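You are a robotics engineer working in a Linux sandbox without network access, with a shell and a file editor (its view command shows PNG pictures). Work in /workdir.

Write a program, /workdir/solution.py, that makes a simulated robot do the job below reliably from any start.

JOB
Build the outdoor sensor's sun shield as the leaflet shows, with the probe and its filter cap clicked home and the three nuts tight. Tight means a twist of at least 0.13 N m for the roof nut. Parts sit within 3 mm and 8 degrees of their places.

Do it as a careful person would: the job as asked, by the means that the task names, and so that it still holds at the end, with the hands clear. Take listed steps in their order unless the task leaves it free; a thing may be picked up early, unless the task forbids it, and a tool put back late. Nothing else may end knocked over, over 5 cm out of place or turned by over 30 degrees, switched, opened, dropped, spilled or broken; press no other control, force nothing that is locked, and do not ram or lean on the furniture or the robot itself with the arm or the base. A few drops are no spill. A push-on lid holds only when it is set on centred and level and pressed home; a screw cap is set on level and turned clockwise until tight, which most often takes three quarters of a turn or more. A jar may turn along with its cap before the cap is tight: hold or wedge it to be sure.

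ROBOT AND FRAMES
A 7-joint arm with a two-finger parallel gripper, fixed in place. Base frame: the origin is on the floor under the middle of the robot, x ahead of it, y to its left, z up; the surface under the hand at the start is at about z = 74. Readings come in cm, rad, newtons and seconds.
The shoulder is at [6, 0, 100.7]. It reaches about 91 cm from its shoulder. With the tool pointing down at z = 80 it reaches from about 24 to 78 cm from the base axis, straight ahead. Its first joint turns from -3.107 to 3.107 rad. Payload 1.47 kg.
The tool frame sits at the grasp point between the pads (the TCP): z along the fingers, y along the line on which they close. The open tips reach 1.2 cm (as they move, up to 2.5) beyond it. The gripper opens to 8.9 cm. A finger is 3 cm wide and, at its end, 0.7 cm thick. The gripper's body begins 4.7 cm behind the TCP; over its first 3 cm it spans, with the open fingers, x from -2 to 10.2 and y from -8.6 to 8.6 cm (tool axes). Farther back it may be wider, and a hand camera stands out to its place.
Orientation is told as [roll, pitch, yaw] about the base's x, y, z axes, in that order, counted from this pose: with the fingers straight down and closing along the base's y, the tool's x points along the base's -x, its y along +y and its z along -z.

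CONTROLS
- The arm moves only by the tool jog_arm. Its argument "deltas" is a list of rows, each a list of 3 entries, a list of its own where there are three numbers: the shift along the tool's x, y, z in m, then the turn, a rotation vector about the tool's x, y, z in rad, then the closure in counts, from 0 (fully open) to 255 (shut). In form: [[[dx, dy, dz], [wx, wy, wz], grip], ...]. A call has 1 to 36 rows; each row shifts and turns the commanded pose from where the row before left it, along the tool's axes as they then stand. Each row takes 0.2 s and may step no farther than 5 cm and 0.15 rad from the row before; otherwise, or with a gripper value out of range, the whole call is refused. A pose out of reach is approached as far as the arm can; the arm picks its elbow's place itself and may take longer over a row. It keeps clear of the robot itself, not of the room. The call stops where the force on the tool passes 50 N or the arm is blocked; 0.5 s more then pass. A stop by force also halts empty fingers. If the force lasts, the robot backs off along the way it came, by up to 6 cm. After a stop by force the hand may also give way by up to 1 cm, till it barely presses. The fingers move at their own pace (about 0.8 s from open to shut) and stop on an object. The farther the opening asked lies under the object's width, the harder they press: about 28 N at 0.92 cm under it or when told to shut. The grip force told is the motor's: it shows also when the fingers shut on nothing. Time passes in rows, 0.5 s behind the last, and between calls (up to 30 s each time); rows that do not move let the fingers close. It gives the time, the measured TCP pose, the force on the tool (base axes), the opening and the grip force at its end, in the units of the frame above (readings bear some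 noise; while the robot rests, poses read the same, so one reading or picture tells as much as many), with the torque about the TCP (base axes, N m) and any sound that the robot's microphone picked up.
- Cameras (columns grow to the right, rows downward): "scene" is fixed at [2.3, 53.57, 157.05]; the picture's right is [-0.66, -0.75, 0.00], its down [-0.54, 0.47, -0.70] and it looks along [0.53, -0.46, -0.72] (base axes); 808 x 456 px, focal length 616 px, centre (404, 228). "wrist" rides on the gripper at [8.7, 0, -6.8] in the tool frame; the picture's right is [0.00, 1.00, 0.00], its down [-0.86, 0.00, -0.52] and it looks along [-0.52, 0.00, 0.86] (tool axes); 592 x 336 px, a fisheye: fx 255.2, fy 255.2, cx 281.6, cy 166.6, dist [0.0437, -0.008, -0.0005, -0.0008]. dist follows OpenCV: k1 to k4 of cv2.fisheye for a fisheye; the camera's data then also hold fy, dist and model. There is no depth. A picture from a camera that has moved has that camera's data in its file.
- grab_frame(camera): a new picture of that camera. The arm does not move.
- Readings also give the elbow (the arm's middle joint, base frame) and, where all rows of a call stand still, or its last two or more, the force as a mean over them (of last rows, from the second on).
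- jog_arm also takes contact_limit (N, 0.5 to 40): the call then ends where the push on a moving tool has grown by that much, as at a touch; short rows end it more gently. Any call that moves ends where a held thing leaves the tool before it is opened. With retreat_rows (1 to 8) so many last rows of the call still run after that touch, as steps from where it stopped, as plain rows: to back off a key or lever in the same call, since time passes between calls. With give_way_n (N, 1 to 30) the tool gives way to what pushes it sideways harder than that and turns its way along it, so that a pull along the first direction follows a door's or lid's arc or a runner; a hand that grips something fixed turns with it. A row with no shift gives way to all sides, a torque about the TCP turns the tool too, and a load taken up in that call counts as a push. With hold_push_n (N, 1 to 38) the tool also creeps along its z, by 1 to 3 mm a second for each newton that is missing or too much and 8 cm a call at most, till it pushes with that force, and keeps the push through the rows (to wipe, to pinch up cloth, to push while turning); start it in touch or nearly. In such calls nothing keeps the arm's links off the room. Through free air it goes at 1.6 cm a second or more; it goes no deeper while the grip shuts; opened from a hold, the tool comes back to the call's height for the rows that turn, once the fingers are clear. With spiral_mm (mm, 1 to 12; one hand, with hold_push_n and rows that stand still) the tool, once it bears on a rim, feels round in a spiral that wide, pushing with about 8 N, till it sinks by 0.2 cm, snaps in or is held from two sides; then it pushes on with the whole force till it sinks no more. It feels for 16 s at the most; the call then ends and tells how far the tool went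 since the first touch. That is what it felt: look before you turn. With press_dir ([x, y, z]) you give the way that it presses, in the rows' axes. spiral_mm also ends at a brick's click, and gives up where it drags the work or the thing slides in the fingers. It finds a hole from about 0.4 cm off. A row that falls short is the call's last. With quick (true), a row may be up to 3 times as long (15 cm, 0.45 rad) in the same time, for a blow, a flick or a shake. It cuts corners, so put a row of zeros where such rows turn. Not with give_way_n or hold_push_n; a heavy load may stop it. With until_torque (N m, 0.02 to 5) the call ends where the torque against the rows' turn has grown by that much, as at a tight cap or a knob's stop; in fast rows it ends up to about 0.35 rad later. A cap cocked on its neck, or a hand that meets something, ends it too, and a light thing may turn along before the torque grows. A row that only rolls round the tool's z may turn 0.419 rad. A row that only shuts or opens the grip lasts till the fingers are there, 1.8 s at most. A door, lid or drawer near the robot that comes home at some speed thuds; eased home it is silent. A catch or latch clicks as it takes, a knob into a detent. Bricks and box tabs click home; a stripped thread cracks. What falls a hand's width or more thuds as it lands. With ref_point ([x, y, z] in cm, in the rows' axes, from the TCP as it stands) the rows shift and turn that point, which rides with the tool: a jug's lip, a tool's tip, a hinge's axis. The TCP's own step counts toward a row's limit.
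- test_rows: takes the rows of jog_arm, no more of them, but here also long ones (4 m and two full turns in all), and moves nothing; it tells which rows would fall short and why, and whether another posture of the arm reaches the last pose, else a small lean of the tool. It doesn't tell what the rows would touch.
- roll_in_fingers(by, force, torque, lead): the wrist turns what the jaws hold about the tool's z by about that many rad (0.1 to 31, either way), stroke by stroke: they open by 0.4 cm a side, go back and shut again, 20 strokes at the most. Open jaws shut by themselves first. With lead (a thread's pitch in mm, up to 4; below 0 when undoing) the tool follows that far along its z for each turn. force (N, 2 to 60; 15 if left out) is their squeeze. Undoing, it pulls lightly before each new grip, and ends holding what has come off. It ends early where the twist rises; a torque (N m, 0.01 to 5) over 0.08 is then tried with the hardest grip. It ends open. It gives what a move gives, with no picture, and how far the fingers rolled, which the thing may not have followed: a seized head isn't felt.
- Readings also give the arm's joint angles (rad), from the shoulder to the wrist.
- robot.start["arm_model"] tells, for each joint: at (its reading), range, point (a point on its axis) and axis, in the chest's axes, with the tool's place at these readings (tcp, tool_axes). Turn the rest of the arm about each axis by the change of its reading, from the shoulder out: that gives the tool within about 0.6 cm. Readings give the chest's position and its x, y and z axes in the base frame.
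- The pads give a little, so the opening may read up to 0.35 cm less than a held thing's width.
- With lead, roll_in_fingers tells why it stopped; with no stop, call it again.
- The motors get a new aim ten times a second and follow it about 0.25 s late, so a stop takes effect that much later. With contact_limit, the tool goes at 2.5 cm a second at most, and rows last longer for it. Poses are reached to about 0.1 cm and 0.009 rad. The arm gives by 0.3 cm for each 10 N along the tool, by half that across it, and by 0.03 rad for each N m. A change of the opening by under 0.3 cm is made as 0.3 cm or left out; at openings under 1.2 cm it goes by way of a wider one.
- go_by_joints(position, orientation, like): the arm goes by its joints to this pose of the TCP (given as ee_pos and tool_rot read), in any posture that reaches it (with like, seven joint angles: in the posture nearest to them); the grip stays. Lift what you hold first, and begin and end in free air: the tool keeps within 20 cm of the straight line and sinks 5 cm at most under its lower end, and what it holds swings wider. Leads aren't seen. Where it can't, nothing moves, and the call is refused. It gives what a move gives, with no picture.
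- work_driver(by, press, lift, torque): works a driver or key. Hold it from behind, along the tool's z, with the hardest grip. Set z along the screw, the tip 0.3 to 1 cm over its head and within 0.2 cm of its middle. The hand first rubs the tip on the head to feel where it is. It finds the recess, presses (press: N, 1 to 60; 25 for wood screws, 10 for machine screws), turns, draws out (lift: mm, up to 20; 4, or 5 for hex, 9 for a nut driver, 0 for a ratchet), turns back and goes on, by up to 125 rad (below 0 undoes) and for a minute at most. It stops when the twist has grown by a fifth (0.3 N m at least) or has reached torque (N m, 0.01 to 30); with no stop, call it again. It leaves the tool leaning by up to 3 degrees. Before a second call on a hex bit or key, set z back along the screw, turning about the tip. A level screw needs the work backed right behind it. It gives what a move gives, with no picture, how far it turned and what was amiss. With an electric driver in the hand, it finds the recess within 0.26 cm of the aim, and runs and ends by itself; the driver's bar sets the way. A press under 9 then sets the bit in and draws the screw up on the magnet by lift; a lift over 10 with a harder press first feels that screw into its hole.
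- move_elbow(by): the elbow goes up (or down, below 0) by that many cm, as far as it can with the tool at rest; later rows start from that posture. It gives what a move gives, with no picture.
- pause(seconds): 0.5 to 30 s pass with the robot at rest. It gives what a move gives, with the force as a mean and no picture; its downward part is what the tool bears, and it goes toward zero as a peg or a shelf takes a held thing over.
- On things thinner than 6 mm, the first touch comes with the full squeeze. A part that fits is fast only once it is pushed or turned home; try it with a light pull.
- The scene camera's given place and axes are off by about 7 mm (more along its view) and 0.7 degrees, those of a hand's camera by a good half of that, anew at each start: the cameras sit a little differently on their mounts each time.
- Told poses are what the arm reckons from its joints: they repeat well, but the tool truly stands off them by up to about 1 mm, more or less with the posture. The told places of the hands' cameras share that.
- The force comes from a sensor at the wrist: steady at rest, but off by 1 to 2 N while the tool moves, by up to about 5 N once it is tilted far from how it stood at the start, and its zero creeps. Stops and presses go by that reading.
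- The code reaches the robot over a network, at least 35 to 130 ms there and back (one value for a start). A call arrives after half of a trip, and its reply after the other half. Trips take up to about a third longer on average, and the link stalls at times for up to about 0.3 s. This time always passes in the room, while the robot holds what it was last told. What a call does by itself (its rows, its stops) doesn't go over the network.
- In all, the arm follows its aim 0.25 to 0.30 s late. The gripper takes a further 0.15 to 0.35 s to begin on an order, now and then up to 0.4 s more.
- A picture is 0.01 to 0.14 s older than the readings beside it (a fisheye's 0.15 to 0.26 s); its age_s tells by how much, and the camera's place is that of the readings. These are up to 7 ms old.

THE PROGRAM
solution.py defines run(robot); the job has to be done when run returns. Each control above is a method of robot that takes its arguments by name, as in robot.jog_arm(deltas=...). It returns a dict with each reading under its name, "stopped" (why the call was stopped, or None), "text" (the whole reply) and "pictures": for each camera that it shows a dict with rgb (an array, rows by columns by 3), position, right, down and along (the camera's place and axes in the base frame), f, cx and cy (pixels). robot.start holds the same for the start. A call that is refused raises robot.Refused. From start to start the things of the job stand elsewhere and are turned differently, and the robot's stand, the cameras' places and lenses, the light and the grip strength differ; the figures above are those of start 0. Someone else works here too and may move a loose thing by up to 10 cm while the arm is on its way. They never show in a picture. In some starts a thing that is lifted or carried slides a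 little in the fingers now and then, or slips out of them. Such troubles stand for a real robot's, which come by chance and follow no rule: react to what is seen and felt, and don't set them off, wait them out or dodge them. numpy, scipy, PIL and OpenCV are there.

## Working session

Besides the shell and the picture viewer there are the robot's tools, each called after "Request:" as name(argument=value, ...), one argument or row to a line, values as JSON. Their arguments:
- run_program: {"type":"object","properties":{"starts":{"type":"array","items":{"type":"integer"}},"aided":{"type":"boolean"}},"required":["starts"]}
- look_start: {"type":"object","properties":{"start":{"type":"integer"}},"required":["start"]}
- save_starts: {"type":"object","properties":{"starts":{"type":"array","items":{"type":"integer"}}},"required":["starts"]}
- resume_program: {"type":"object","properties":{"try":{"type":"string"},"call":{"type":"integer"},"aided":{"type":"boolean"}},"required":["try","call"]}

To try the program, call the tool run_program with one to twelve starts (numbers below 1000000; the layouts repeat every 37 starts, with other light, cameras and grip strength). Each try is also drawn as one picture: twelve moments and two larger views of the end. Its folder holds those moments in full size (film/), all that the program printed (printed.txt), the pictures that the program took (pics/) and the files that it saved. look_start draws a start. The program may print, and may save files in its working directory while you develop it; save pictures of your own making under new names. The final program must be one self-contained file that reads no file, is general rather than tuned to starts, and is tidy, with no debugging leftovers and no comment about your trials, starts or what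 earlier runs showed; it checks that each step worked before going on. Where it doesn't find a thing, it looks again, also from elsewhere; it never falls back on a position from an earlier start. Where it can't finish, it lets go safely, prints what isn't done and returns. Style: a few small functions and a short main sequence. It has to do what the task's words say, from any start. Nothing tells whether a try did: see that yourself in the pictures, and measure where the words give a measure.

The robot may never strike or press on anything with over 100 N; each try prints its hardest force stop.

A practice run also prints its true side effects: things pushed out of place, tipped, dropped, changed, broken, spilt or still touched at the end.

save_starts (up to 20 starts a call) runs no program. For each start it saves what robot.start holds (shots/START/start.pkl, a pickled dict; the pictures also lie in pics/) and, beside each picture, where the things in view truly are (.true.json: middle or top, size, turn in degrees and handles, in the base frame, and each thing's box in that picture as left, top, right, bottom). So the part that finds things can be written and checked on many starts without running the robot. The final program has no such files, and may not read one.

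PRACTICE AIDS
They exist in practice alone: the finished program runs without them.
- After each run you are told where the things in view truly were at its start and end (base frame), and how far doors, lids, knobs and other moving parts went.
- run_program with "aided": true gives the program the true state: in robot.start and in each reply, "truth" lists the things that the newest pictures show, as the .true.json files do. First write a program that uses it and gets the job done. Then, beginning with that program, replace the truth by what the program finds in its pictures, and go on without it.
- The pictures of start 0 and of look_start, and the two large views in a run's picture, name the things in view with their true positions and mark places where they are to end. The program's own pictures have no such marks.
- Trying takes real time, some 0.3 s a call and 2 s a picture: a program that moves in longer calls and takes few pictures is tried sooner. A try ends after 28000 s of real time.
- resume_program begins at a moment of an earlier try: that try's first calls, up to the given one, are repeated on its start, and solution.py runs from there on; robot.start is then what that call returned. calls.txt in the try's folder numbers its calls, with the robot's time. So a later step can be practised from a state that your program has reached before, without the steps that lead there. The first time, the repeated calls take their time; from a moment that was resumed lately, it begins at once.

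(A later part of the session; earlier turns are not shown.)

```bash
cd /workdir; cat src/a_geom.py src/d_arm.py src/e_bench.py
```

```text
"""Builds the outdoor sensor's sun shield as its leaflet shows.

Lengths are in cm and angles in rad; a pose is a 4 x 4 matrix in the base frame. A part's own
frame sits at the middle of its lower end, with z toward the end that is up in the finished shield.
"""
import collections
import functools
import itertools

import cv2
import numpy as np
from scipy.ndimage import gaussian_filter1d
from scipy.spatial.transform import Rotation

inv, norm, DEG = np.linalg.inv, np.linalg.norm, np.pi / 180
TABLE, BOARD = 74.0, 75.0
THIRDS = np.arange(3) * 120 * DEG
ROD_CIRCLE, ROD_TOP = 3.2, 15.8


class Retry(Exception):
    """A part slipped, was moved or did not go on: it has to be looked for again."""


class GiveUp(Exception):
    """The job cannot go on."""


# ---------------------------------------------------------------- poses and shapes

def pose(place=(0, 0, 0), turn=(0, 0, 0)):
    result = np.eye(4)
    result[:3, :3], result[:3, 3] = cv2.Rodrigues(np.array(turn, float))[0], place
    return result


def spin(angle):
    return pose(turn=(0, 0, angle))


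def raised(frame, by):
    return pose((0, 0, by)) @ frame


def carry(frame, points):
    return np.asarray(points, float) @ frame[:3, :3].T + frame[:3, 3]


def turn_of(frame):
    return Rotation.from_matrix(frame[:3, :3]).as_rotvec()


def unit(vectors):
    return vectors / (norm(vectors, axis=-1, keepdims=True) + 1e-12)


def toward(angle):
    return np.stack([np.cos(angle), np.sin(angle), 0 * angle], -1)


def bearing(vector):
    return np.arctan2(vector[1], vector[0])


def wrap(angle, period=2 * np.pi):
    return (angle + period / 2) % period - period / 2


class Piece:
    """A solid of revolution, given by its outline of (radius, height) pairs from below."""

    def __init__(self, outline, bore=0.0, at=(0, 0, 0)):
        self.radii, self.heights = np.array(outline, float).T
        self.bore, self.at = bore, np.array(at, float)
        self.middle = self.at + (0, 0, (self.heights[0] + self.heights[-1]) / 2)
        self.size = np.hypot(self.radii.max(), np.ptp(self.heights) / 2)

    def gap(self, points):
        """About how far the points lie outside the solid; below zero inside it."""
        x, y, z = np.moveaxis(points - self.at, -1, 0)
        radius = np.hypot(x, y)
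        wall = np.maximum(radius - np.interp(z, self.heights, self.radii), self.bore - radius if self.bore else -9)
        return np.maximum(wall, np.maximum(self.heights[0] - z, z - self.heights[-1]))

    def edges(self, eye):
        """Points and tangents of the circles and of the sides as seen from the eye."""
        circles = list(zip(self.radii, self.heights))
        if self.bore:
            circles.append((self.bore, self.heights[-1 if eye[2] > self.middle[2] else 0]))
        points, tangents = [], []
        for radius, height in circles:
            angles = np.linspace(0, 2 * np.pi, 16 + int(12 * radius), endpoint=False)
            points.append(radius * toward(angles) + (0, 0, height))
            tangents.append(toward(angles + np.pi / 2))
        away = eye - self.at
        for k in np.flatnonzero((np.diff(self.radii) == 0) & (self.radii[1:] < norm(away[:2]))):
            heights = np.arange(self.heights[k] + 0.15, self.heights[k + 1] - 0.1, 0.15)
            for side in (-1, 1):
                angle = bearing(away) + side * np.arccos(self.radii[k] / norm(away[:2]))
                points.append(self.radii[k] * toward(angle) + np.outer(heights, (0, 0, 1)))
                tangents.append(np.tile((0, 0, 1), (len(heights), 1)))
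        return np.vstack(points) + self.at, np.vstack(tangents)

    def skin(self):
        heights = np.arange(self.heights[0], self.heights[-1], 0.6)
        circles = [*zip(self.radii, self.heights), *zip(np.interp(heights, self.heights, self.radii), heights)]
        return self.at + np.vstack([radius * toward(np.linspace(0, 2 * np.pi, 6 + int(7 * radius), endpoint=False))
                                    + (0, 0, height) for radius, height in circles])


def three(outline):
    return [Piece(outline, at=ROD_CIRCLE * toward(angle)) for angle in THIRDS]


LOUVRE = [(5.4, 0.24), (4.0, 1.6), (2.43, 1.6), (2.43, 2.4)]
SHAPES = {
    'foot': [Piece([(5.7, 0), (5.7, 1.2), (4.59, 1.2), (4.59, 1.78), (0.93, 1.78), (0.93, 3.0)]),
             *three([(0.235, 1.8), (0.235, ROD_TOP - 0.08), (0.165, ROD_TOP)])],
    'ring': [Piece(LOUVRE, 2.11), *three([(0.3, 1.6)])],
    'shut louvre': [Piece(LOUVRE), *three([(0.3, 1.6)])],
    'roof': [Piece([(6.0, 0.2), (5.0, 1.2), (0.78, 1.2), (0.78, 2.32)]), *three([(0.3, 1.2)])],
    'probe': [Piece([(0.17, 0), (0.39, 0.28), (0.39, 1), (0.69, 1), (0.69, 5), (0.47, 5), (0.47, 5.97), (0.31, 6.2)])],
    'cap': [Piece([(0.8, 0), (0.8, 2.1), (0.7, 2.2)])],
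    'sleeve': [Piece([(0.6, 0), (0.6, 1.8)], 0.37)],
    'nut': [Piece([(0.62, 0), (0.62, 1.1), (0.99, 1.1), (0.99, 2.19)], 0.27)],
    'holder': [Piece([(0.89, -0.2), (0.89, 1.0)])],
    'peg': [Piece([(0.25, 0), (0.25, 0.8)])],
}
SKINS = {kind: np.vstack([piece.skin() for piece in pieces]) for kind, pieces in SHAPES.items()}
DISCS = ('foot', 'ring', 'shut louvre', 'roof')


class Thing:
    """A part with its pose. Of a sleeve, and of a cap until its mouth is seen, either end may be the top."""

    def __init__(self, kind, frame):
        self.kind, self.pose, self.pieces = kind, frame, SHAPES[kind]
        self.either_way = kind in ('sleeve', 'cap')

    @property
    def radius(self):
        return self.pieces[0].radii.max()

    @property
    def height(self):
        return self.pieces[0].heights[-1]

    @property
    def middle(self):
        return carry(self.pose, self.pieces[0].middle)

    @property
    def axis(self):
        return self.pose[:3, 2]

    @property
    def lying(self):
        return abs(self.axis[2]) < 0.7

    def skin(self):
        return carry(self.pose, SKINS[self.kind])

    def reversed(self):
        return Thing(self.kind, self.pose @ pose((0, 0, self.height), (np.pi, 0, 0)))


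def move(things, motion):
    for thing in things:
        thing.pose = motion @ thing.pose


def tip_reach(opening):
    """How far the fingertips stand beyond the TCP."""
    return np.sqrt(30.25 - (opening / 2 - 0.9) ** 2) - 3.0


def hand_boxes(opening):
    """Lower and upper corners, in the tool frame, of boxes around the fingers, the body and the camera."""
    tip, inner = tip_reach(opening), opening / 2
    boxes = []
    for half, thickness, back, front in ((1.5, 0.75, tip - 1.6, tip), (1.5, 1.25, tip - 3.8, tip - 1.6),
                                         (1.9, 3.2, -4.7, tip - 3.8)):
        boxes += [[(-half, inner, back), (half, inner + thickness, front)],
                  [(-half, -inner - thickness, back), (half, -inner, front)]]
    wide = max(5.2, inner + 4.15)
    return np.array(boxes + [[(-2.3, -wide, -7.7), (2.7, wide, -4.67)], [(-4.7, -5.0, -20), (4.7, 5.0, -7.7)],
                             [(2.2, -2.3, -9.3), (10.2, 2.3, -4.7)]])


# ---------------------------------------------------------------- the arm

def hand(heading, lean=0.0):
    """The tool's attitude: fingers down, camera toward heading; lean lifts the camera's side."""
    return spin(heading) @ pose(turn=(0, -lean, 0)) @ np.diag([1.0, -1, -1, 1])


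def heading_of(tool):
    return bearing(tool[:3, 1]) + np.pi / 2


class Arm:
    """The robot's controls in terms of poses.

    aim is the commanded pose and pose the measured one; held is the part in the fingers, with
    its pose in the tool frame.
    """

    def __init__(self, robot):
        self.robot, self.mount, self.closure, self.held, self.clicks = robot, np.zeros(6), 0, None, 0
        model, chest = robot.start['arm_model'], robot.start['chest position']
        self.zero, self.limits = np.array(model['at']), np.array(model['range']) + (0.12, -0.12)
        self.points, self.axes = np.add(model['point'], chest), unit(np.array(model['axis']))
        self.end = pose(np.add(model['tcp'], chest))
        self.end[:3, :3] = Rotation.from_matrix(np.transpose(model['tool_axes'])).as_matrix()
        self.read(robot.start)

    def read(self, reply, aim=None):
        """Takes in a reply and tells whether the call ran to its end."""
        self.reply, self.joints, self.opening = reply, np.array(reply['joint angles']), reply['width']
        self.force, self.clicks = np.array(reply['ft_force']), self.clicks + ('snap' in str(reply.get('heard')))
        self.pose = pose(reply['ee_pos'], Rotation.from_euler('xyz', reply['tool_rot']).as_rotvec()) @ hand(np.pi)
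        whole = not reply['stopped'] and not any(name.startswith('out of reach') for name in reply)
        self.aim = aim if whole and aim is not None else self.pose
        if self.held and self.opening < 0.4:
            self.held = None
            raise Retry('it slipped out of the fingers')
        return whole

    def chain(self, joints):
        """The tool's pose and each joint's point and axis at these joint angles."""
        frame, points, axes = np.eye(4), [], []
        for point, axis, angle in zip(self.points, self.axes, joints - self.zero):
            points.append(carry(frame, point)), axes.append(frame[:3, :3] @ axis)
            step = pose(point, axis * angle)
            step[:3, 3] -= step[:3, :3] @ point
            frame = frame @ step
        return frame @ self.end, np.array(points), np.array(axes)

    def solve(self, goal, seed=None):
        """Joint angles for the goal with the elbow up and the wrist as straight as may be, or None."""
        if norm(goal[:3, 3] - 24.7 * goal[:3, 2] - self.points[1]) > 73:
            return None
        swing = bearing(goal[:3, 3] - 20 * goal[:3, 2] - self.points[0])
        seeds = [(swing, 0.2, 0, 1.9, twist, 0.8, 0) for twist in (0, 1.5, -1.5)] if seed is None else [seed]
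        for joints in map(np.array, seeds):
            for count in range(45):
                tool, points, axes = self.chain(joints)
                error = np.r_[(goal - tool)[:3, 3] / 30, turn_of(goal @ inv(tool))]
                slopes = np.vstack([np.cross(axes, tool[:3, 3] - points).T / 30, axes.T])
                undo = slopes.T @ inv(slopes @ slopes.T + 1e-3 * np.eye(6))
                ease = -joints * (0, 0, 0.3, 0, 0.1, 0, 0) * (count < 30 and seed is None)
                step = undo @ error + (np.eye(7) - undo @ slopes) @ ease
                joints = joints + step / max(1, np.abs(step).max() / 0.5)
                joints[:6] = np.clip(joints[:6], *self.limits[:6].T)
                if np.abs(step).max() < 1e-3:
                    break
            joints[6] = wrap(joints[6])
            if norm(error) < 3e-3 and abs(joints[6]) < self.limits[6, 1]:
                return joints
        return None

    def swing(self, goal, joints):
        angles = Rotation.from_rotvec(turn_of(goal @ hand(np.pi).T)).as_euler('xyz')
        try:
            reply = self.robot.go_by_joints(position=goal[:3, 3].tolist(), orientation=angles.tolist(),
                                            like=joints.tolist())
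        except self.robot.Refused:
            return False
        return self.read(reply, goal)

    def slide(self, goal, step=2.0, **stops):
        """Moves the tool along a straight line, step cm a row, and tells whether it got there."""
        start = self.aim
        shift, turn = (goal - start)[:3, 3], turn_of(inv(start) @ goal)
        count = int(max(norm(shift) / step, norm(turn) / 0.14)) + 1
        path = [pose(shift * share) @ start @ pose(turn=turn * share) for share in np.linspace(0, 1, count + 1)]
        rows = [[(frame[:3, :3].T @ shift / count / 100).tolist(), (turn / count).tolist(), self.closure]
                for frame in path[:-1]]
        return all(self.read(self.robot.jog_arm(deltas=rows[k:k + 36], **stops), path[min(k + 36, count)])
                   for k in range(0, count, 36))

    def rise(self, by, step=2.0, **stops):
        return self.slide(raised(self.aim, by), step, **stops)

    def creep(self, goal):
        """Comes down on the goal in short moves, each making good what the one before fell short."""
        for left in (0.5, 0.2, 0, 0, 0):
            if left or apart(goal[:3, 3], self.pose[:3, 3]) > 0.025 or abs(goal[2, 3] - self.pose[2, 3]) > 0.1:
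                if not self.slide(raised(goal, left) @ inv(self.pose) @ self.aim, 0.3, contact_limit=5):
                    break
        return norm((goal - self.pose)[:3, 3]) < 0.3

    def press(self, force, depth):
        """Presses down harder and harder, up to the force and the depth; tells whether something clicked."""
        rest, clicks, floor = self.force[2], self.clicks, self.pose[2, 3] - depth
        while self.clicks == clicks and self.force[2] - rest < force and self.pose[2, 3] > floor:
            if not self.rise(-0.25, 0.1):
                break
        self.ease(rest)
        return self.clicks > clicks

    def ease(self, rest):
        """Moves up or down until the upward force on the tool is about back at rest."""
        for _ in range(4):
            if abs(self.force[2] - rest) > 2:
                self.rise((self.force[2] - rest) / 28, 0.3)

    def grip(self, opening):
        self.closure, self.held = int(np.clip(round(255 * (1 - opening / 8.89)), 0, 255)), None
        self.rise(0)

    def look(self):
        picture = self.robot.grab_frame(camera='wrist')['pictures']['wrist']
        return View(picture, self.mount, self.pose, self.opening)


# ---------------------------------------------------------------- the bench and the ways over it

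class Bench:
    """What is known of the table: the board, the loose parts, the pegs and the holder that are fixed to it,
    the foot with what is built on it, and the tool poses at which a grasp failed."""

    def __init__(self, frame, half):
        self.frame, self.half = frame, half
        self.loose, self.fixed, self.built, self.failed = [], [], [], []

    @property
    def things(self):
        return self.loose + self.fixed + self.built

    def surface(self, points):
        return np.where(np.all(np.abs(carry(inv(self.frame), points)[..., :2]) < self.half, -1), BOARD, TABLE)

    def beyond(self, points):
        """How far the points lie outside the work area: the board and the table beside and before it."""
        x, y, _ = np.moveaxis(carry(inv(self.frame), points), -1, 0)
        return np.max([x - self.half[0] + 0.5, np.abs(y) - self.half[1] - 4, -x - self.half[0] - 20], 0)

    def headroom(self, points):
        """The least height of the points over the ground, which is taken to rise behind and beside the board."""
        x, y, _ = carry(inv(self.frame), points).T
        bank = np.maximum(1.8 * (x - self.half[0] - 2), np.minimum(2 * (np.abs(y) - self.half[1] - 4), 13))
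        return np.min(points[:, 2] - np.maximum(self.surface(points), TABLE + bank))

    def rim_near(self, point):
        near = np.clip(carry(inv(self.frame), point)[:2] + np.arange(-6, 6, 0.3)[:, None], -self.half, self.half)
        sides = [np.where(np.arange(2) == k, side * self.half, near) for k in range(2) for side in (-1, 1)]
        return carry(self.frame, np.pad(np.vstack(sides), ((0, 0), (0, 1)), constant_values=-0.1))

    def gaps(self, tool, opening, held=None, skip=None):
        """The room that the hand, with a held part, has to the ground, to the board's rim and to things."""
        boxes = hand_boxes(opening)
        corners = carry(tool, [corner for box in boxes for corner in itertools.product(*box.T)])
        corners[32:, 2] -= 0.7
        rooms = [self.headroom(np.vstack([corners, carry(tool, held.skin())]) if held else corners)]
        skins = [thing.skin() for thing in self.things if thing is not skip and apart(thing.middle, tool[:3, 3]) < 28]
        for points in (self.rim_near(tool[:3, 3]), np.vstack(skins + [np.zeros((1, 3))])):
            local = carry(inv(tool), points)[:, None]
            rooms.append(norm(np.maximum(np.maximum(boxes[:, 0] - local, local - boxes[:, 1]), 0), axis=-1).min())
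            if held:
                solid = Piece([(held.radius, 0), (held.radius, held.height)])
                rooms[-1] = min(rooms[-1], solid.gap(carry(inv(tool @ held.pose), points)).min())
        return rooms

    def crowding(self, tool, opening, skip=None):
        """A cost that grows as the hand comes near things; infinite where it would touch."""
        ground, rim, things = self.gaps(tool, opening, skip=skip)
        return 0.15 / rim + 0.6 / things if ground > 0.08 and rim > 0.15 and things > 0.2 else np.inf

    def wrist_is_clear(self, points):
        """Whether the wrist, given the joints' points, keeps off the table and the things on it."""
        links = np.linspace(points[3], points[4], 6)[3:]
        skins = np.vstack([thing.skin() for thing in self.things] + [np.zeros((1, 3))])
        return links[:, 2].min() > BOARD + 5.5 and norm(skins[:, None] - links, axis=-1).min() > 6

    def hides(self, point, eye):
        """Whether the foot, with what is built on it, stands between the point and the eye."""
        sight = np.linspace(point, eye, 30)
        return any(np.any((apart(sight, foot.middle) < 6.5) & (sight[:, 2] < BOARD + ROD_TOP))
                   for foot in self.built[:1] if apart(point, foot.middle) > 6)

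    def free_spots(self, near, radius):
        """Places on the board, within easy reach, that have room for a part of this radius; the best first."""
        spots = carry(self.frame, level_grid(0, 40, 2)).reshape(-1, 3)
        spots = spots[np.all(np.abs(carry(inv(self.frame), spots)[:, :2]) < self.half - max(radius, 4.5) - 1, -1)]
        room = np.min([apart(spots, thing.middle) - thing.radius - 3 * (thing.kind == 'foot')
                       for thing in self.things], 0) - radius
        cost = apart(spots, near) / 12 - np.minimum(room, 3 if radius > 3 else 7) + np.maximum(apart(spots, 0) - 66, 0)
        cost[room < 0.8] = np.inf
        while cost.min() < np.inf:
            yield spots[cost.argmin()]
            cost[apart(spots, spots[cost.argmin()]) < 6] = np.inf

    def take_stock(self, views, centre, span):
        """Replaces what was known around the centre by what the views show there."""
        seen = [thing for thing in self.loose if apart(thing.middle, centre) < span - 1
                and any(view.sees(thing.middle[None], self.built)[0] for view in views)]
        kept = [thing for thing in self.loose if thing not in seen]
        found = find_discs(views, centre, span, self)
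        found += find_small(views, centre, span, self, kept + self.fixed + found)
        self.loose = found + [thing for thing in kept
                              if all(apart(thing.middle, new.middle) > max(thing.radius, new.radius) for new in found)]


class Pilot:
    """Brings the hand over the bench without touching anything."""

    def __init__(self, arm, bench):
        self.arm, self.bench = arm, bench

    def reachable(self, options):
        """Yields, cheapest first, those (cost, tool pose, ...) options that the arm can take up and leave upward."""
        for option in sorted((option for option in options if option[0] < np.inf), key=lambda option: option[0]):
            joints = self.arm.solve(option[1])
            if (joints is not None and self.bench.wrist_is_clear(self.arm.chain(joints)[1])
                    and self.arm.solve(raised(option[1], 4), joints) is not None):
                yield option

    def room(self, tool):
        return min(self.bench.gaps(tool, self.arm.opening, self.arm.held))

    def swing_is_clear(self, start, end):
        chains = map(self.arm.chain, np.linspace(start, end, 3 + int(np.abs(end - start).max() / 0.06)))
        return all(self.room(tool) > 1.5 and self.bench.wrist_is_clear(points) for tool, points, _ in chains)

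    def travel(self, goal):
        """Rises as far as is needed, swings over by the joints and comes down to the goal."""
        arm, joints, heights = self.arm, self.arm.solve(goal), (0, 3, 6, 10, 15, 21)
        if joints is None:
            return False
        starts = {lift: arm.solve(raised(arm.aim, lift), arm.joints) for lift in heights
                  if self.room(raised(arm.aim, lift)) > 1.5}
        ends = {drop: arm.solve(raised(goal, drop), joints) for drop in heights if self.room(raised(goal, drop)) > 1.5}
        for lift, drop in sorted(itertools.product(starts, ends), key=lambda pair: sum(pair) + max(pair)):
            if starts[lift] is not None and ends[drop] is not None and self.swing_is_clear(starts[lift], ends[drop]):
                return ((not lift or arm.rise(lift)) and arm.swing(raised(goal, drop), ends[drop])
                        and (not drop or arm.slide(goal, contact_limit=8)))
        return False

    def view_of(self, point, distance, heading, unlike=None):
        """Looks at the point from about this heading; from another side than the unlike view, if given."""
        options = []
        for turn, lean, far in itertools.product(np.arange(-150, 181, 30) * DEG, (0, 20, 40, 55), (1, 1.3, 1.7)):
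            attitude = hand(heading + turn, lean * DEG)
            eye = point - carry(attitude, (-0.36, 0, 0.933)) * distance * far
            tool = pose(eye) @ attitude @ pose((-8.7, 0, 6.8))
            alike = 0 if unlike is None else max(0, 0.6 - norm(unit(eye - point) - unit(unlike.eye - point)))
            options.append((abs(turn) / 3 + lean / 40 + 2 * far + 2 * self.bench.hides(point, eye) + 5 * alike, tool))
        clear = (tool for _, tool in self.reachable(options) if self.room(tool) > 2)
        if not any(map(self.travel, itertools.islice(clear, 4))):
            raise GiveUp('the arm finds no place to look from')
        return self.arm.look()
```

```bash
cd /workdir; cat src/f_grasp.py src/g_job.py
```

```text
# ---------------------------------------------------------------- ways to hold a part

Grasp = collections.namedtuple('Grasp', 'cost tool opening width detours')
HEADINGS = np.arange(0, 360, 15) * DEG
LAYING = ((0, 0), (0, 1.1), (0, -1.1), (15, -0.6), (30, -0.3), (45, 0), (58, 0.2))


def pinch(point, heading, lean, along, down, width):
    """The tool pose whose lowest pad corner lies along toward the heading and down below the point."""
    corner = np.array([-1.5 * np.sign(lean), 0, tip_reach(width)])
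    return pose(point + along * toward(heading) - (0, 0, down)) @ hand(heading, lean * DEG) @ pose(-corner)


def disc_holds(disc):
    """Louvres by the collar, with the fingers clear of the holes, and the roof by its knob."""
    piece = disc.pieces[0]
    point, width = np.array([0, 0, piece.heights[-2] + 0.13]), 2 * piece.radii[-1]
    for heading in THIRDS + 60 * DEG:
        yield disc.pose @ pinch(point, heading, 0, 0 if disc.kind == 'roof' else -0.8, 0, width), width, 0
    outward = bearing(disc.middle) - bearing(disc.pose[:3, 0])
    for turn, lean in itertools.product((0, -20, 20, -45, 45), (15, 25, 35, 45, 55)):
        along = np.tan(lean * DEG) * 0.3 - 0.3 / np.tan(lean * DEG)
        tool = pinch(point, outward + turn * DEG, lean, max(along, -0.6), 0, width)
        yield disc.pose @ tool, width, 1 + lean / 100 + abs(turn) / 300


def lying_holds(part):
    """Leaning toward the part's top, so that a quarter turn sets it upright; else from above, to lay it anew."""
    width, down, top = 2 * part.radius, part.radius - 0.15, bearing(part.axis)
    point = carry(part.pose, (0, 0, {'nut': 1.65, 'probe': 3.9}.get(part.kind, part.height / 2)))
    for heading in (top, top + np.pi)[:1 + part.either_way]:
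        if part.kind == 'nut':
            yield pinch(point, heading, -30, 1.12, down, width), width, 1
        else:
            yield pinch(point, heading, -30, 0.58 * down, down, width), width, 0
    for heading, (lean, along) in itertools.product((top, top + np.pi), LAYING):
        detours = 2 + lean / 200 + abs(along) / 20
        yield pinch(point, heading, lean, along, down, width), width, detours
        yield pinch(part.middle, heading + np.pi / 2, lean, along, down, part.height), part.height, detours + 0.2


def standing_holds(part):
    """From above, except what goes between the rods or has to be turned over: that from the side."""
    width, top, upright = 2 * part.radius, part.middle + (0, 0, part.height / 2), part.axis[2] > 0
    for heading in HEADINGS:
        if part.kind == 'probe':
            yield pinch(top, heading, 60, -0.55, 4.1, width), width, 0
            continue
        if part.kind == 'sleeve' or part.kind == 'nut' and upright:
            yield pinch(top, heading, -14, 1.45, 1.45 if part.kind == 'sleeve' else 1.1, width), width, 0.08
        if part.kind == 'sleeve':
            for along, down in itertools.product((0, 0.9, -0.9), (1.1, 0.6)):
                yield pinch(top, heading, 0, along, down, width), width, 0.05 * abs(along) + 0.2 * (1.1 - down)
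            continue
        yield pinch(top, heading, 0, 0, 0.75, width), width, 0 if upright and part.kind == 'nut' else 3
        if not upright:
            yield pinch(top, heading, 65, -0.1, part.height - 0.15, width), width, 2
        elif part.kind == 'cap':
            yield pinch(top, heading, 60, -0.55, part.height - 0.15, width), width, 0


def grasps(bench, part):
    """The ways to take the part. detours counts how often it has to be put down before it can be fitted."""
    holds = disc_holds if part.kind in DISCS else lying_holds if part.lying else standing_holds
    for (tool, width, detours), spare in itertools.product(holds(part), (1.6, 0.7)):
        awkward = abs(wrap(heading_of(tool) - bearing(part.middle))) / 10 + 0.3 / spare
        failures = sum(norm((tool - failed)[:3] * (3, 3, 3, 1)) < 3 for failed in bench.failed)
        cost = 3 * detours + 2 * failures + awkward + bench.crowding(tool, width + spare, part)
        yield Grasp(cost, tool, width + spare, width, int(detours))


def upright_lean(held):
    """The lean of the hand at which the held part stands upright."""
    return np.arctan2(held.axis[0], -held.axis[2])


def as_gripped(part, tool):
    """The part in the tool frame, once the pads have centred and squared it."""
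    held = Thing(part.kind, inv(tool) @ part.pose)
    if part.either_way and held.axis[2] > 0:
        held = held.reversed()
    if part.kind not in DISCS and abs(held.axis[1]) < 0.7:
        held.pose = pose(held.middle) @ inv(hand(0, upright_lean(held))) @ pose(-held.pieces[0].middle)
    held.pose[1, 3] -= held.middle[1]
    return held


def settings(held, spot):
    """(cost, tool pose, the part at rest) for the ways to put the held part down on the spot."""
    across, upright = abs(held.axis[1]) > 0.7, upright_lean(held)
    turns = (0,) if held.kind in DISCS else (90, -90) if held.kind == 'probe' else (0, 90, -90)
    for heading, lean in itertools.product(HEADINGS[::2], [0] if across else wrap(upright + np.array(turns) * DEG)):
        if -37 * DEG < lean < 67 * DEG:
            tool = hand(heading, lean)
            part = Thing(held.kind, tool @ held.pose)
            tool = pose(spot - (*part.middle[:2], part.skin()[:, 2].min() if part.lying else part.pose[2, 3])) @ tool
            pads = carry(tool, [(side, 0, tip_reach(2 * held.radius)) for side in (-1.5, 1.5)])
            fall = max(spot[2] + 0.1 - pads[:, 2].min(), 0)
            if fall < (1.3 if part.lying else 0.15):
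                yield fall + abs(lean) / 10, raised(tool, fall), Thing(held.kind, tool @ held.pose)


# ---------------------------------------------------------------- the job

SURVEY = ((0, 40, 0), (16, 38, 0), (8, 32, 110), (-8, 32, -110), (-16, 38, 0))
MOUNT_PLAY = np.array([0.4, 0.4, 0.6, 0.008, 0.008, 0.008])
RELEASE = 0.55
FEELING = [(0, 0), (1, 0), (-1, 0), (0, 1), (0, -1), (2, 0), (-2, 0), (1, 1), (-1, -1), (1, -1), (-1, 1)]
ENTERED = {'probe': 0.25, 'cap': 0.5, 'sleeve': 0.6}
LEDGES = {'probe': 5.0, 'cap': 2.2}


class Job:
    def __init__(self, robot):
        self.arm, pictures = Arm(robot), robot.start['pictures']
        views = [View(pictures['scene']), View(pictures['wrist'], self.arm.mount, self.arm.pose, self.arm.opening)]
        board = find_board(views, self.arm.pose[:3, 3])
        if board is None:
            board = find_board([View(robot.grab_frame(camera='scene')['pictures']['scene'])], self.arm.pose[:3, 3])
        if board is None:
            raise GiveUp('the board is not to be seen')
        self.bench = Bench(*board)
        self.pilot, self.origin, self.rounds = Pilot(self.arm, self.bench), None, 0

    @property
    def foot(self):
        return self.bench.built[0]

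    def overview(self):
        """Pictures of the whole board, each time from other places, and the foot as they show it."""
        bench = self.bench
        built = bench.built or [Thing('foot', bench.frame.copy())]
        for _ in range(3):
            shift, self.rounds = (0, -8, 5)[self.rounds % 3], self.rounds + 1
            views = [self.pilot.view_of(carry(bench.frame, (shift, y, 0)), far,
                                        bearing(bench.frame[:3, 0]) + (turn + 4 * shift) * DEG)
                     for y, far, turn in SURVEY]
            if find_foot(views, built, 14 if bench.built else 30):
                bench.built = built
                return views
        raise GiveUp('the foot is not to be seen')

    def take_stock(self):
        self.bench.take_stock(self.overview(), self.bench.frame[:3, 3], 55)

    def get_to_know(self):
        """Finds the foot and the parts, and corrects the camera's mount on them."""
        arm, bench, views = self.arm, self.bench, self.overview()
        discs = find_discs(views, bench.frame[:3, 3], 50, bench)
        groups = [([disc], play(0.5, 0, 0, 3)) for disc in discs + [self.foot] if disc.axis[2] > 0.995]
        fit(views, groups, bench.built, (6, 5, 4, 3, 2, 1.5), MOUNT_PLAY)
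        find_foot(views, bench.built, 3)
        fit(views, groups, bench.built, (2, 1.5, 1.5), MOUNT_PLAY)
        note('mount', arm.mount * [1, 1, 1, 100, 100, 100])
        above = pose((*self.foot.middle[:2], BOARD + ROD_TOP + 4.5))
        around = [arm.look() for turn in (-110, 0, 110) if self.pilot.travel(above @ hand(turn * DEG))]
        if len(around) == 3 and self.see_foot(around[1]):
            fit(around, [([self.foot], play(0.3, 0.02, 0.1, 2))], (), (3, 2, 1.5, 1.5), MOUNT_PLAY / 4)
        bench.frame, bench.half = find_board(views, bench.frame[:3, 3]) or (bench.frame, bench.half)
        bench.take_stock(views, bench.frame[:3, 3], 55)

    def next_of(self, kind, near):
        return min((thing for thing in self.bench.loose if thing.kind == kind), default=None,
                   key=lambda thing: apart(thing.middle, near))

    def find(self, kind):
        """A loose part of this kind, as close pictures show it."""
        bench, pilot = self.bench, self.pilot
        for _ in range(5):
            part = self.next_of(kind, self.arm.pose[:3, 3])
            if part:
                views = [pilot.view_of(part.middle, 22 if kind in DISCS else 19, bearing(part.middle))]
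                if kind not in DISCS:
                    views.append(pilot.view_of(part.middle, 19, heading_of(self.arm.pose), views[0]))
                bench.take_stock(views, part.middle, 11)
                seen = self.next_of(kind, part.middle)
                if seen and apart(seen.middle, part.middle) < 3:
                    self.refit(views, seen)
                    return seen, views
                if seen and apart(seen.middle, part.middle) < 11:
                    continue
            self.take_stock()
        raise GiveUp(f'no {kind} is to be seen')

    def refit(self, views, part):
        """Fits a loose part to the pictures and tells whether the last of them shows it there."""
        spread = play(0.3, 0.05, 2, 5) if part.kind in DISCS else play(0.2, 0.02, 0.1, 5 * part.lying)
        others = [thing for thing in self.bench.things if apart(thing.middle, part.middle) < 14]
        fit(views, [([part], spread)], others, (4, 3, 2, 1.5))
        note('refit', part.kind, part.middle, agreement(views[-1:], part, others), filling(views[-1], part))
        return agreement(views[-1:], part, others) > 0.3 or part.kind not in DISCS and filling(views[-1], part) > 0.25

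    def hover(self, kind):
        """Brings the open fingers over a part of this kind; gives the part and the way to take it."""
        arm, (part, views) = self.arm, self.find(kind)
        for _ in range(4):
            if kind == 'cap':
                find_mouth(views[-1], part)
            grasp = next(self.pilot.reachable(grasps(self.bench, part)), None)
            if grasp is None:
                raise Retry('the fingers cannot get at it')
            note('grasp', grasp.cost, grasp.detours, part.either_way, heading_of(grasp.tool) / DEG)
            if abs(arm.opening - grasp.opening) > 0.3:
                arm.grip(grasp.opening)
            if norm(turn_of(inv(arm.pose) @ grasp.tool)) < 0.2 and apart(arm.pose[:3, 3], grasp.tool[:3, 3]) < 1:
                return part, grasp
            if not self.pilot.travel(raised(grasp.tool, 3.5)):
                raise Retry('there is no way to it')
            views = [arm.look()]
            if not self.refit(views, part):
                raise Retry('it is not where it was')
        raise Retry('it does not keep still')

    def pick(self, kind):
        """Takes a part of this kind; tells whether it is held in the way in which it can be fitted."""
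        arm, bench, (part, grasp) = self.arm, self.bench, self.hover(kind)
        down = arm.slide(raised(grasp.tool, 0.9), 0.5, contact_limit=5) and arm.creep(grasp.tool)
        if down:
            arm.grip(0)
        if not down or abs(arm.opening - grasp.width) > 0.3:
            bench.failed.append(grasp.tool)
            arm.grip(grasp.opening)
            arm.rise(4)
            raise Retry('the fingers did not close on it' if down else 'the fingers met something')
        bench.loose.remove(part)
        if kind in ('probe', 'sleeve') and not part.lying:
            bench.fixed.append(Thing('holder' if kind == 'probe' else 'peg', part.pose))
        arm.held, self.origin = as_gripped(part, arm.pose), part.middle
        arm.rise(1.5, 0.5)
        arm.rise(2.5)
        self.see_held(arm.look())
        return not grasp.detours and arm.held.axis[2] < 0

    def see_held(self, view):
        """Measures how the part sits in the fingers, and gives it as it now is in the base frame."""
        arm, kind = self.arm, self.arm.held.kind
        steady, slid = (Thing(kind, arm.pose @ arm.held.pose) for _ in range(2))
        for part, frame, spread, reaches in (
                (steady, steady.pose, play(0.2, 0.1, 1, 3) if kind in DISCS else play(0.1, 0.02, 0.1, 0), (4, 3)),
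                (slid, arm.pose, (0.4, 0.03, 0.4, 0.3 * DEG, 8 * DEG, 5 * DEG * (kind in DISCS) + 1e-3), (12, 9, 6, 4))):
            axes = np.kron(np.eye(2), frame[:3, :3]) * spread
            fit([view], [([part], axes @ axes.T)], (), reaches + (2, 1.5, 1.5))
        part = slid if agreement([view], slid, []) > agreement([view], steady, []) + 0.15 else steady
        note('held', part is slid, *[w for p in (steady, slid) for w in (agreement([view], p, []), (inv(arm.pose @ arm.held.pose) @ p.pose)[:3, 3], np.arccos(min(1, p.axis @ (arm.pose @ arm.held.pose)[:3, 2])) / DEG)])
        if kind == 'cap':
            find_mouth(view, part)
        arm.held.pose = inv(arm.pose) @ part.pose
        return part

    def put_down(self):
        """Sets the held part on a free spot, so that it is easier to take next."""
        arm, bench, held = self.arm, self.bench, self.arm.held
        options, opening = [], arm.opening + 1.2
        for spot in itertools.islice(bench.free_spots(self.origin, held.radius), 3):
            for cost, tool, part in settings(held, spot):
                options.append((cost + len(options) / 100 + bench.crowding(tool, opening), tool, part))
        ranked = []
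        for cost, tool, part in itertools.islice(self.pilot.reachable(options), 14):
            then = next(self.pilot.reachable(grasps(bench, part)), None)
            ranked.append((cost + (then.cost if then else 99), tool, part))
            if then and not then.detours and not part.lying:
                break
        for _, tool, part in sorted(ranked, key=lambda option: option[0])[:3]:
            if self.pilot.travel(raised(tool, 2)):
                if arm.slide(raised(tool, 0.4), 0.5, contact_limit=4):
                    arm.rise(-0.45, 0.12, contact_limit=3)
                arm.grip(opening)
                arm.rise(3)
                bench.loose.append(part)
                return
        raise GiveUp(f'there is no place to put the {held.kind} down')

    def see_foot(self, view, blockers=()):
        """Measures where the foot stands, and tells whether the picture shows it there."""
        built, before = self.bench.built, self.foot.pose
        move(built, pose((*before[:2, 3], BOARD), (0, 0, bearing(before[:3, 0]))) @ inv(before))
        shown = [Thing(thing.kind, thing.pose) for thing in
                 built[:1] + [thing for thing in built[1:] if thing.kind in DISCS or len(built) < 4][-1:]]
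        blockers = [thing for thing in (*built, *blockers) if not any(thing.pose is seen.pose for seen in shown)]
        fit([view], [(shown, play(0.3, 0.06, 0.1, 2))], blockers, (4, 3, 2, 1.5, 1.5))
        share = agreement([view], shown[0], shown + blockers)
        note('foot', share, shown[0].pose[:3, 3], (shown[0].pose - before)[:3, 3], turn_of(shown[0].pose @ inv(before)) / DEG)
        if share > 0.25:
            move(built, shown[0].pose @ inv(self.foot.pose))
        return share > 0.25

    def over(self, seat, height):
        """The tool pose at which the held part is this high over its seat."""
        return raised(self.foot.pose @ seat, height) @ inv(self.arm.held.pose)

    def sight(self):
        """Measures the held part and the foot in one picture."""
        view = self.arm.look()
        if not self.see_foot(view, [self.see_held(view)]):
            raise Retry('the foot is not where it was')

    def approach(self, seat, entry):
        """Brings the held part over its seat, from the best side; gives the seat turned to suit."""
        arm, bench, kind = self.arm, self.bench, self.arm.held.kind
        lowest, options = 0 if kind in LEDGES else entry - 0.8, []
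        for turn in HEADINGS if kind in ('sleeve', 'nut') else THIRDS:
            tool = self.over(seat @ spin(turn), lowest)
            hidden = bench.hides(carry(tool, arm.held.middle), carry(tool, (8.7, 0, -6.8)))
            awkward = abs(wrap(heading_of(tool) - bearing(self.foot.middle))) / 5
            options.append((bench.crowding(tool, arm.opening) + awkward + hidden, tool, seat @ spin(turn)))
        for cost, _, seat in itertools.islice(self.pilot.reachable(options), 3):
            if self.pilot.travel(self.over(seat, ROD_TOP + 1.2 - seat[2, 3])):
                break
        else:
            raise Retry('it cannot be brought to its place')
        note('place', cost, heading_of(arm.pose) / DEG)
        self.sight()
        if kind in LEDGES:
            if bench.crowding(self.over(seat, 0), arm.opening) == np.inf or arm.held.axis[2] > 0:
                raise Retry('it sits askew in the fingers')
            arm.slide(self.over(seat, ROD_TOP + 0.8 - seat[2, 3]), 0.5)
            if not arm.slide(self.over(seat, entry + 1.2), contact_limit=5):
                raise Retry('the fingers met the rods')
            self.sight()
        return seat

    def thread_on(self, seat, entry):
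        """Lowers the held part until it has entered, feeling around where it bears on a rim."""
        arm, kind, hint = self.arm, self.arm.held.kind, np.zeros(3)
        spots = [carry(spin(heading_of(arm.pose)), (*spot, 0)) * (0.15 if kind in LEDGES else 0.09) for spot in FEELING]
        for count in range(11):
            if count % 5 == 4:
                self.sight()
            arm.creep(pose(hint + spots[0]) @ self.over(seat, entry + 0.3))
            rest = arm.force
            free = arm.rise(-1.0, 0.12, contact_limit=7 if kind in LEDGES else 3)
            depth, push = self.over(seat, entry)[2, 3] - arm.pose[2, 3], (arm.force - rest) * (1, 1, 0)
            note('feel', free, (arm.pose - self.over(seat, entry))[:3, 3], arm.force - rest)
            if self.has_caught() if kind == 'nut' else free or depth > ENTERED.get(kind, np.inf):
                return
            arm.slide(self.over(seat, entry + 0.9), 0.3, contact_limit=6)
            if norm(push) > 2:
                hint = hint + 0.07 * unit(push)
            elif len(spots) > 1:
                spots.pop(0)
        raise Retry('it does not go on')

    def has_caught(self):
        """Gives the nut the start of a turn and pulls lightly, twice; tells whether the thread holds it."""
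        arm = self.arm
        axis = pose((arm.pose @ arm.held.pose)[:3, 3])
        arm.slide(axis @ spin(-0.5) @ inv(axis) @ arm.aim)
        return not any(arm.rise(0.6, 0.06, contact_limit=3) for _ in range(2))

    def let_go(self, seat):
        part = Thing(self.arm.held.kind, self.foot.pose @ seat)
        self.arm.grip(self.arm.opening + RELEASE)
        self.bench.built.append(part)
        return part

    def click_home(self, seat, clicks):
        """Presses the probe or the cap home: in the fingers, and if that is not enough, on its ledge."""
        arm = self.arm
        if arm.clicks == clicks:
            arm.press(20, arm.pose[2, 3] - self.over(seat, -0.25)[2, 3])
        note('pressed', arm.clicks - clicks, (arm.pose - self.over(seat, 0))[:3, 3])
        part = self.let_go(seat)
        for _ in range(2):
            if arm.clicks == clicks:
                ledge = pinch(carry(part.pose, (0, 0, LEDGES[part.kind])), heading_of(arm.pose), 60, -0.25, -0.9, 0)
                arm.rise(ledge[2, 3] + 0.7 - arm.pose[2, 3], 0.5)
                arm.creep(ledge)
                arm.grip(0)
                arm.press(43, 1.3)
                note('ledge', arm.clicks - clicks, (arm.pose - ledge)[:3, 3], arm.opening)
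                arm.grip(2 * part.radius + RELEASE)
        return arm.clicks > clicks

    def lower(self, seat, entry):
        """Lets the part down along the rods as far as the hand has room, and lets it go."""
        arm = self.arm
        height = next((height for height in np.arange(0, entry, 0.1)
                       if self.bench.crowding(self.over(seat, height), arm.opening + RELEASE) < np.inf), entry)
        arm.rise(min(self.over(seat, height)[2, 3] - arm.pose[2, 3], 0), 0.4, contact_limit=6)
        self.let_go(seat)
        return True

    def tighten(self, seat):
        arm = self.arm
        top = carry(arm.pose @ arm.held.pose, (0, 0, arm.held.height))
        self.let_go(seat)
        arm.slide(pinch(top, heading_of(arm.pose), 0, 0, 0.75, 2.0), 0.1)
        for _ in range(6):
            arm.read(arm.robot.roll_in_fingers(by=14, force=15, torque=0.17, lead=0.8))
            note('roll', arm.reply['text'][-900:])
            if arm.reply['stopped']:
                break
        return True

    def is_seated(self):
        """Backs off and tells whether the picture shows the last part in its place."""
        built = self.bench.built
        self.arm.rise(6, 1.0, contact_limit=8)
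        view = self.arm.look()
        self.see_foot(view)
        seen = Thing(built[-1].kind, built[-1].pose)
        fit([view], [([seen], play(0.03, 0.5, 1, 1))], built[:-1])
        note('placed', seen.kind, agreement([view], seen, built[:-1]), (inv(built[-1].pose) @ seen.pose)[:3, 3])
        return agreement([view], seen, built[:-1]) > 0.3 and norm(seen.middle - built[-1].middle) < 0.4

    def fit_part(self, kind, seat, entry):
        seat, clicks = self.approach(seat, entry), self.arm.clicks
        self.thread_on(seat, entry)
        if kind in LEDGES:
            fast = self.click_home(seat, clicks)
        else:
            fast = self.tighten(seat) if kind == 'nut' else self.lower(seat, entry)
        if not self.is_seated() and not (fast and kind in ('probe', 'cap', 'nut')):
            self.bench.built.pop()
            raise Retry('it is not in its place')
        if not fast:
            raise GiveUp(f'the {kind} does not go home')

    def build(self, kind, seat, entry):
        unsure = False
        for _ in range(9):
            try:
                if self.arm.held:
                    self.put_down()
                if unsure:
                    self.take_stock()
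                unsure = False
                if self.pick(kind):
                    return self.fit_part(kind, seat, entry)
            except Retry as trouble:
                print(f'{kind}: {trouble}; looking again')
                unsure = True
        raise GiveUp(f'the {kind} could not be fitted')


def leaflet():
    """The leaflet's steps: each part, its seat on the foot, and how far over the seat it starts to enter."""
    def on_rods(kind, height, places=((0, 0, 0),)):
        return [(kind, raised(pose(place), height), ROD_TOP - height) for place in places]

    rods = ROD_CIRCLE * toward(THIRDS)
    steps = [('probe', pose((0, 0, 2.0)), 1.0), ('cap', pose((0, 0, 7.0)), 1.2)]
    for level in range(7):
        steps += on_rods('ring' if level < 6 else 'shut louvre', 1.8 + 1.6 * level)
    return steps + on_rods('sleeve', 13.0, rods) + on_rods('roof', 14.0) + on_rods('nut', 15.2, rods)


def note(*words):
    pass
```

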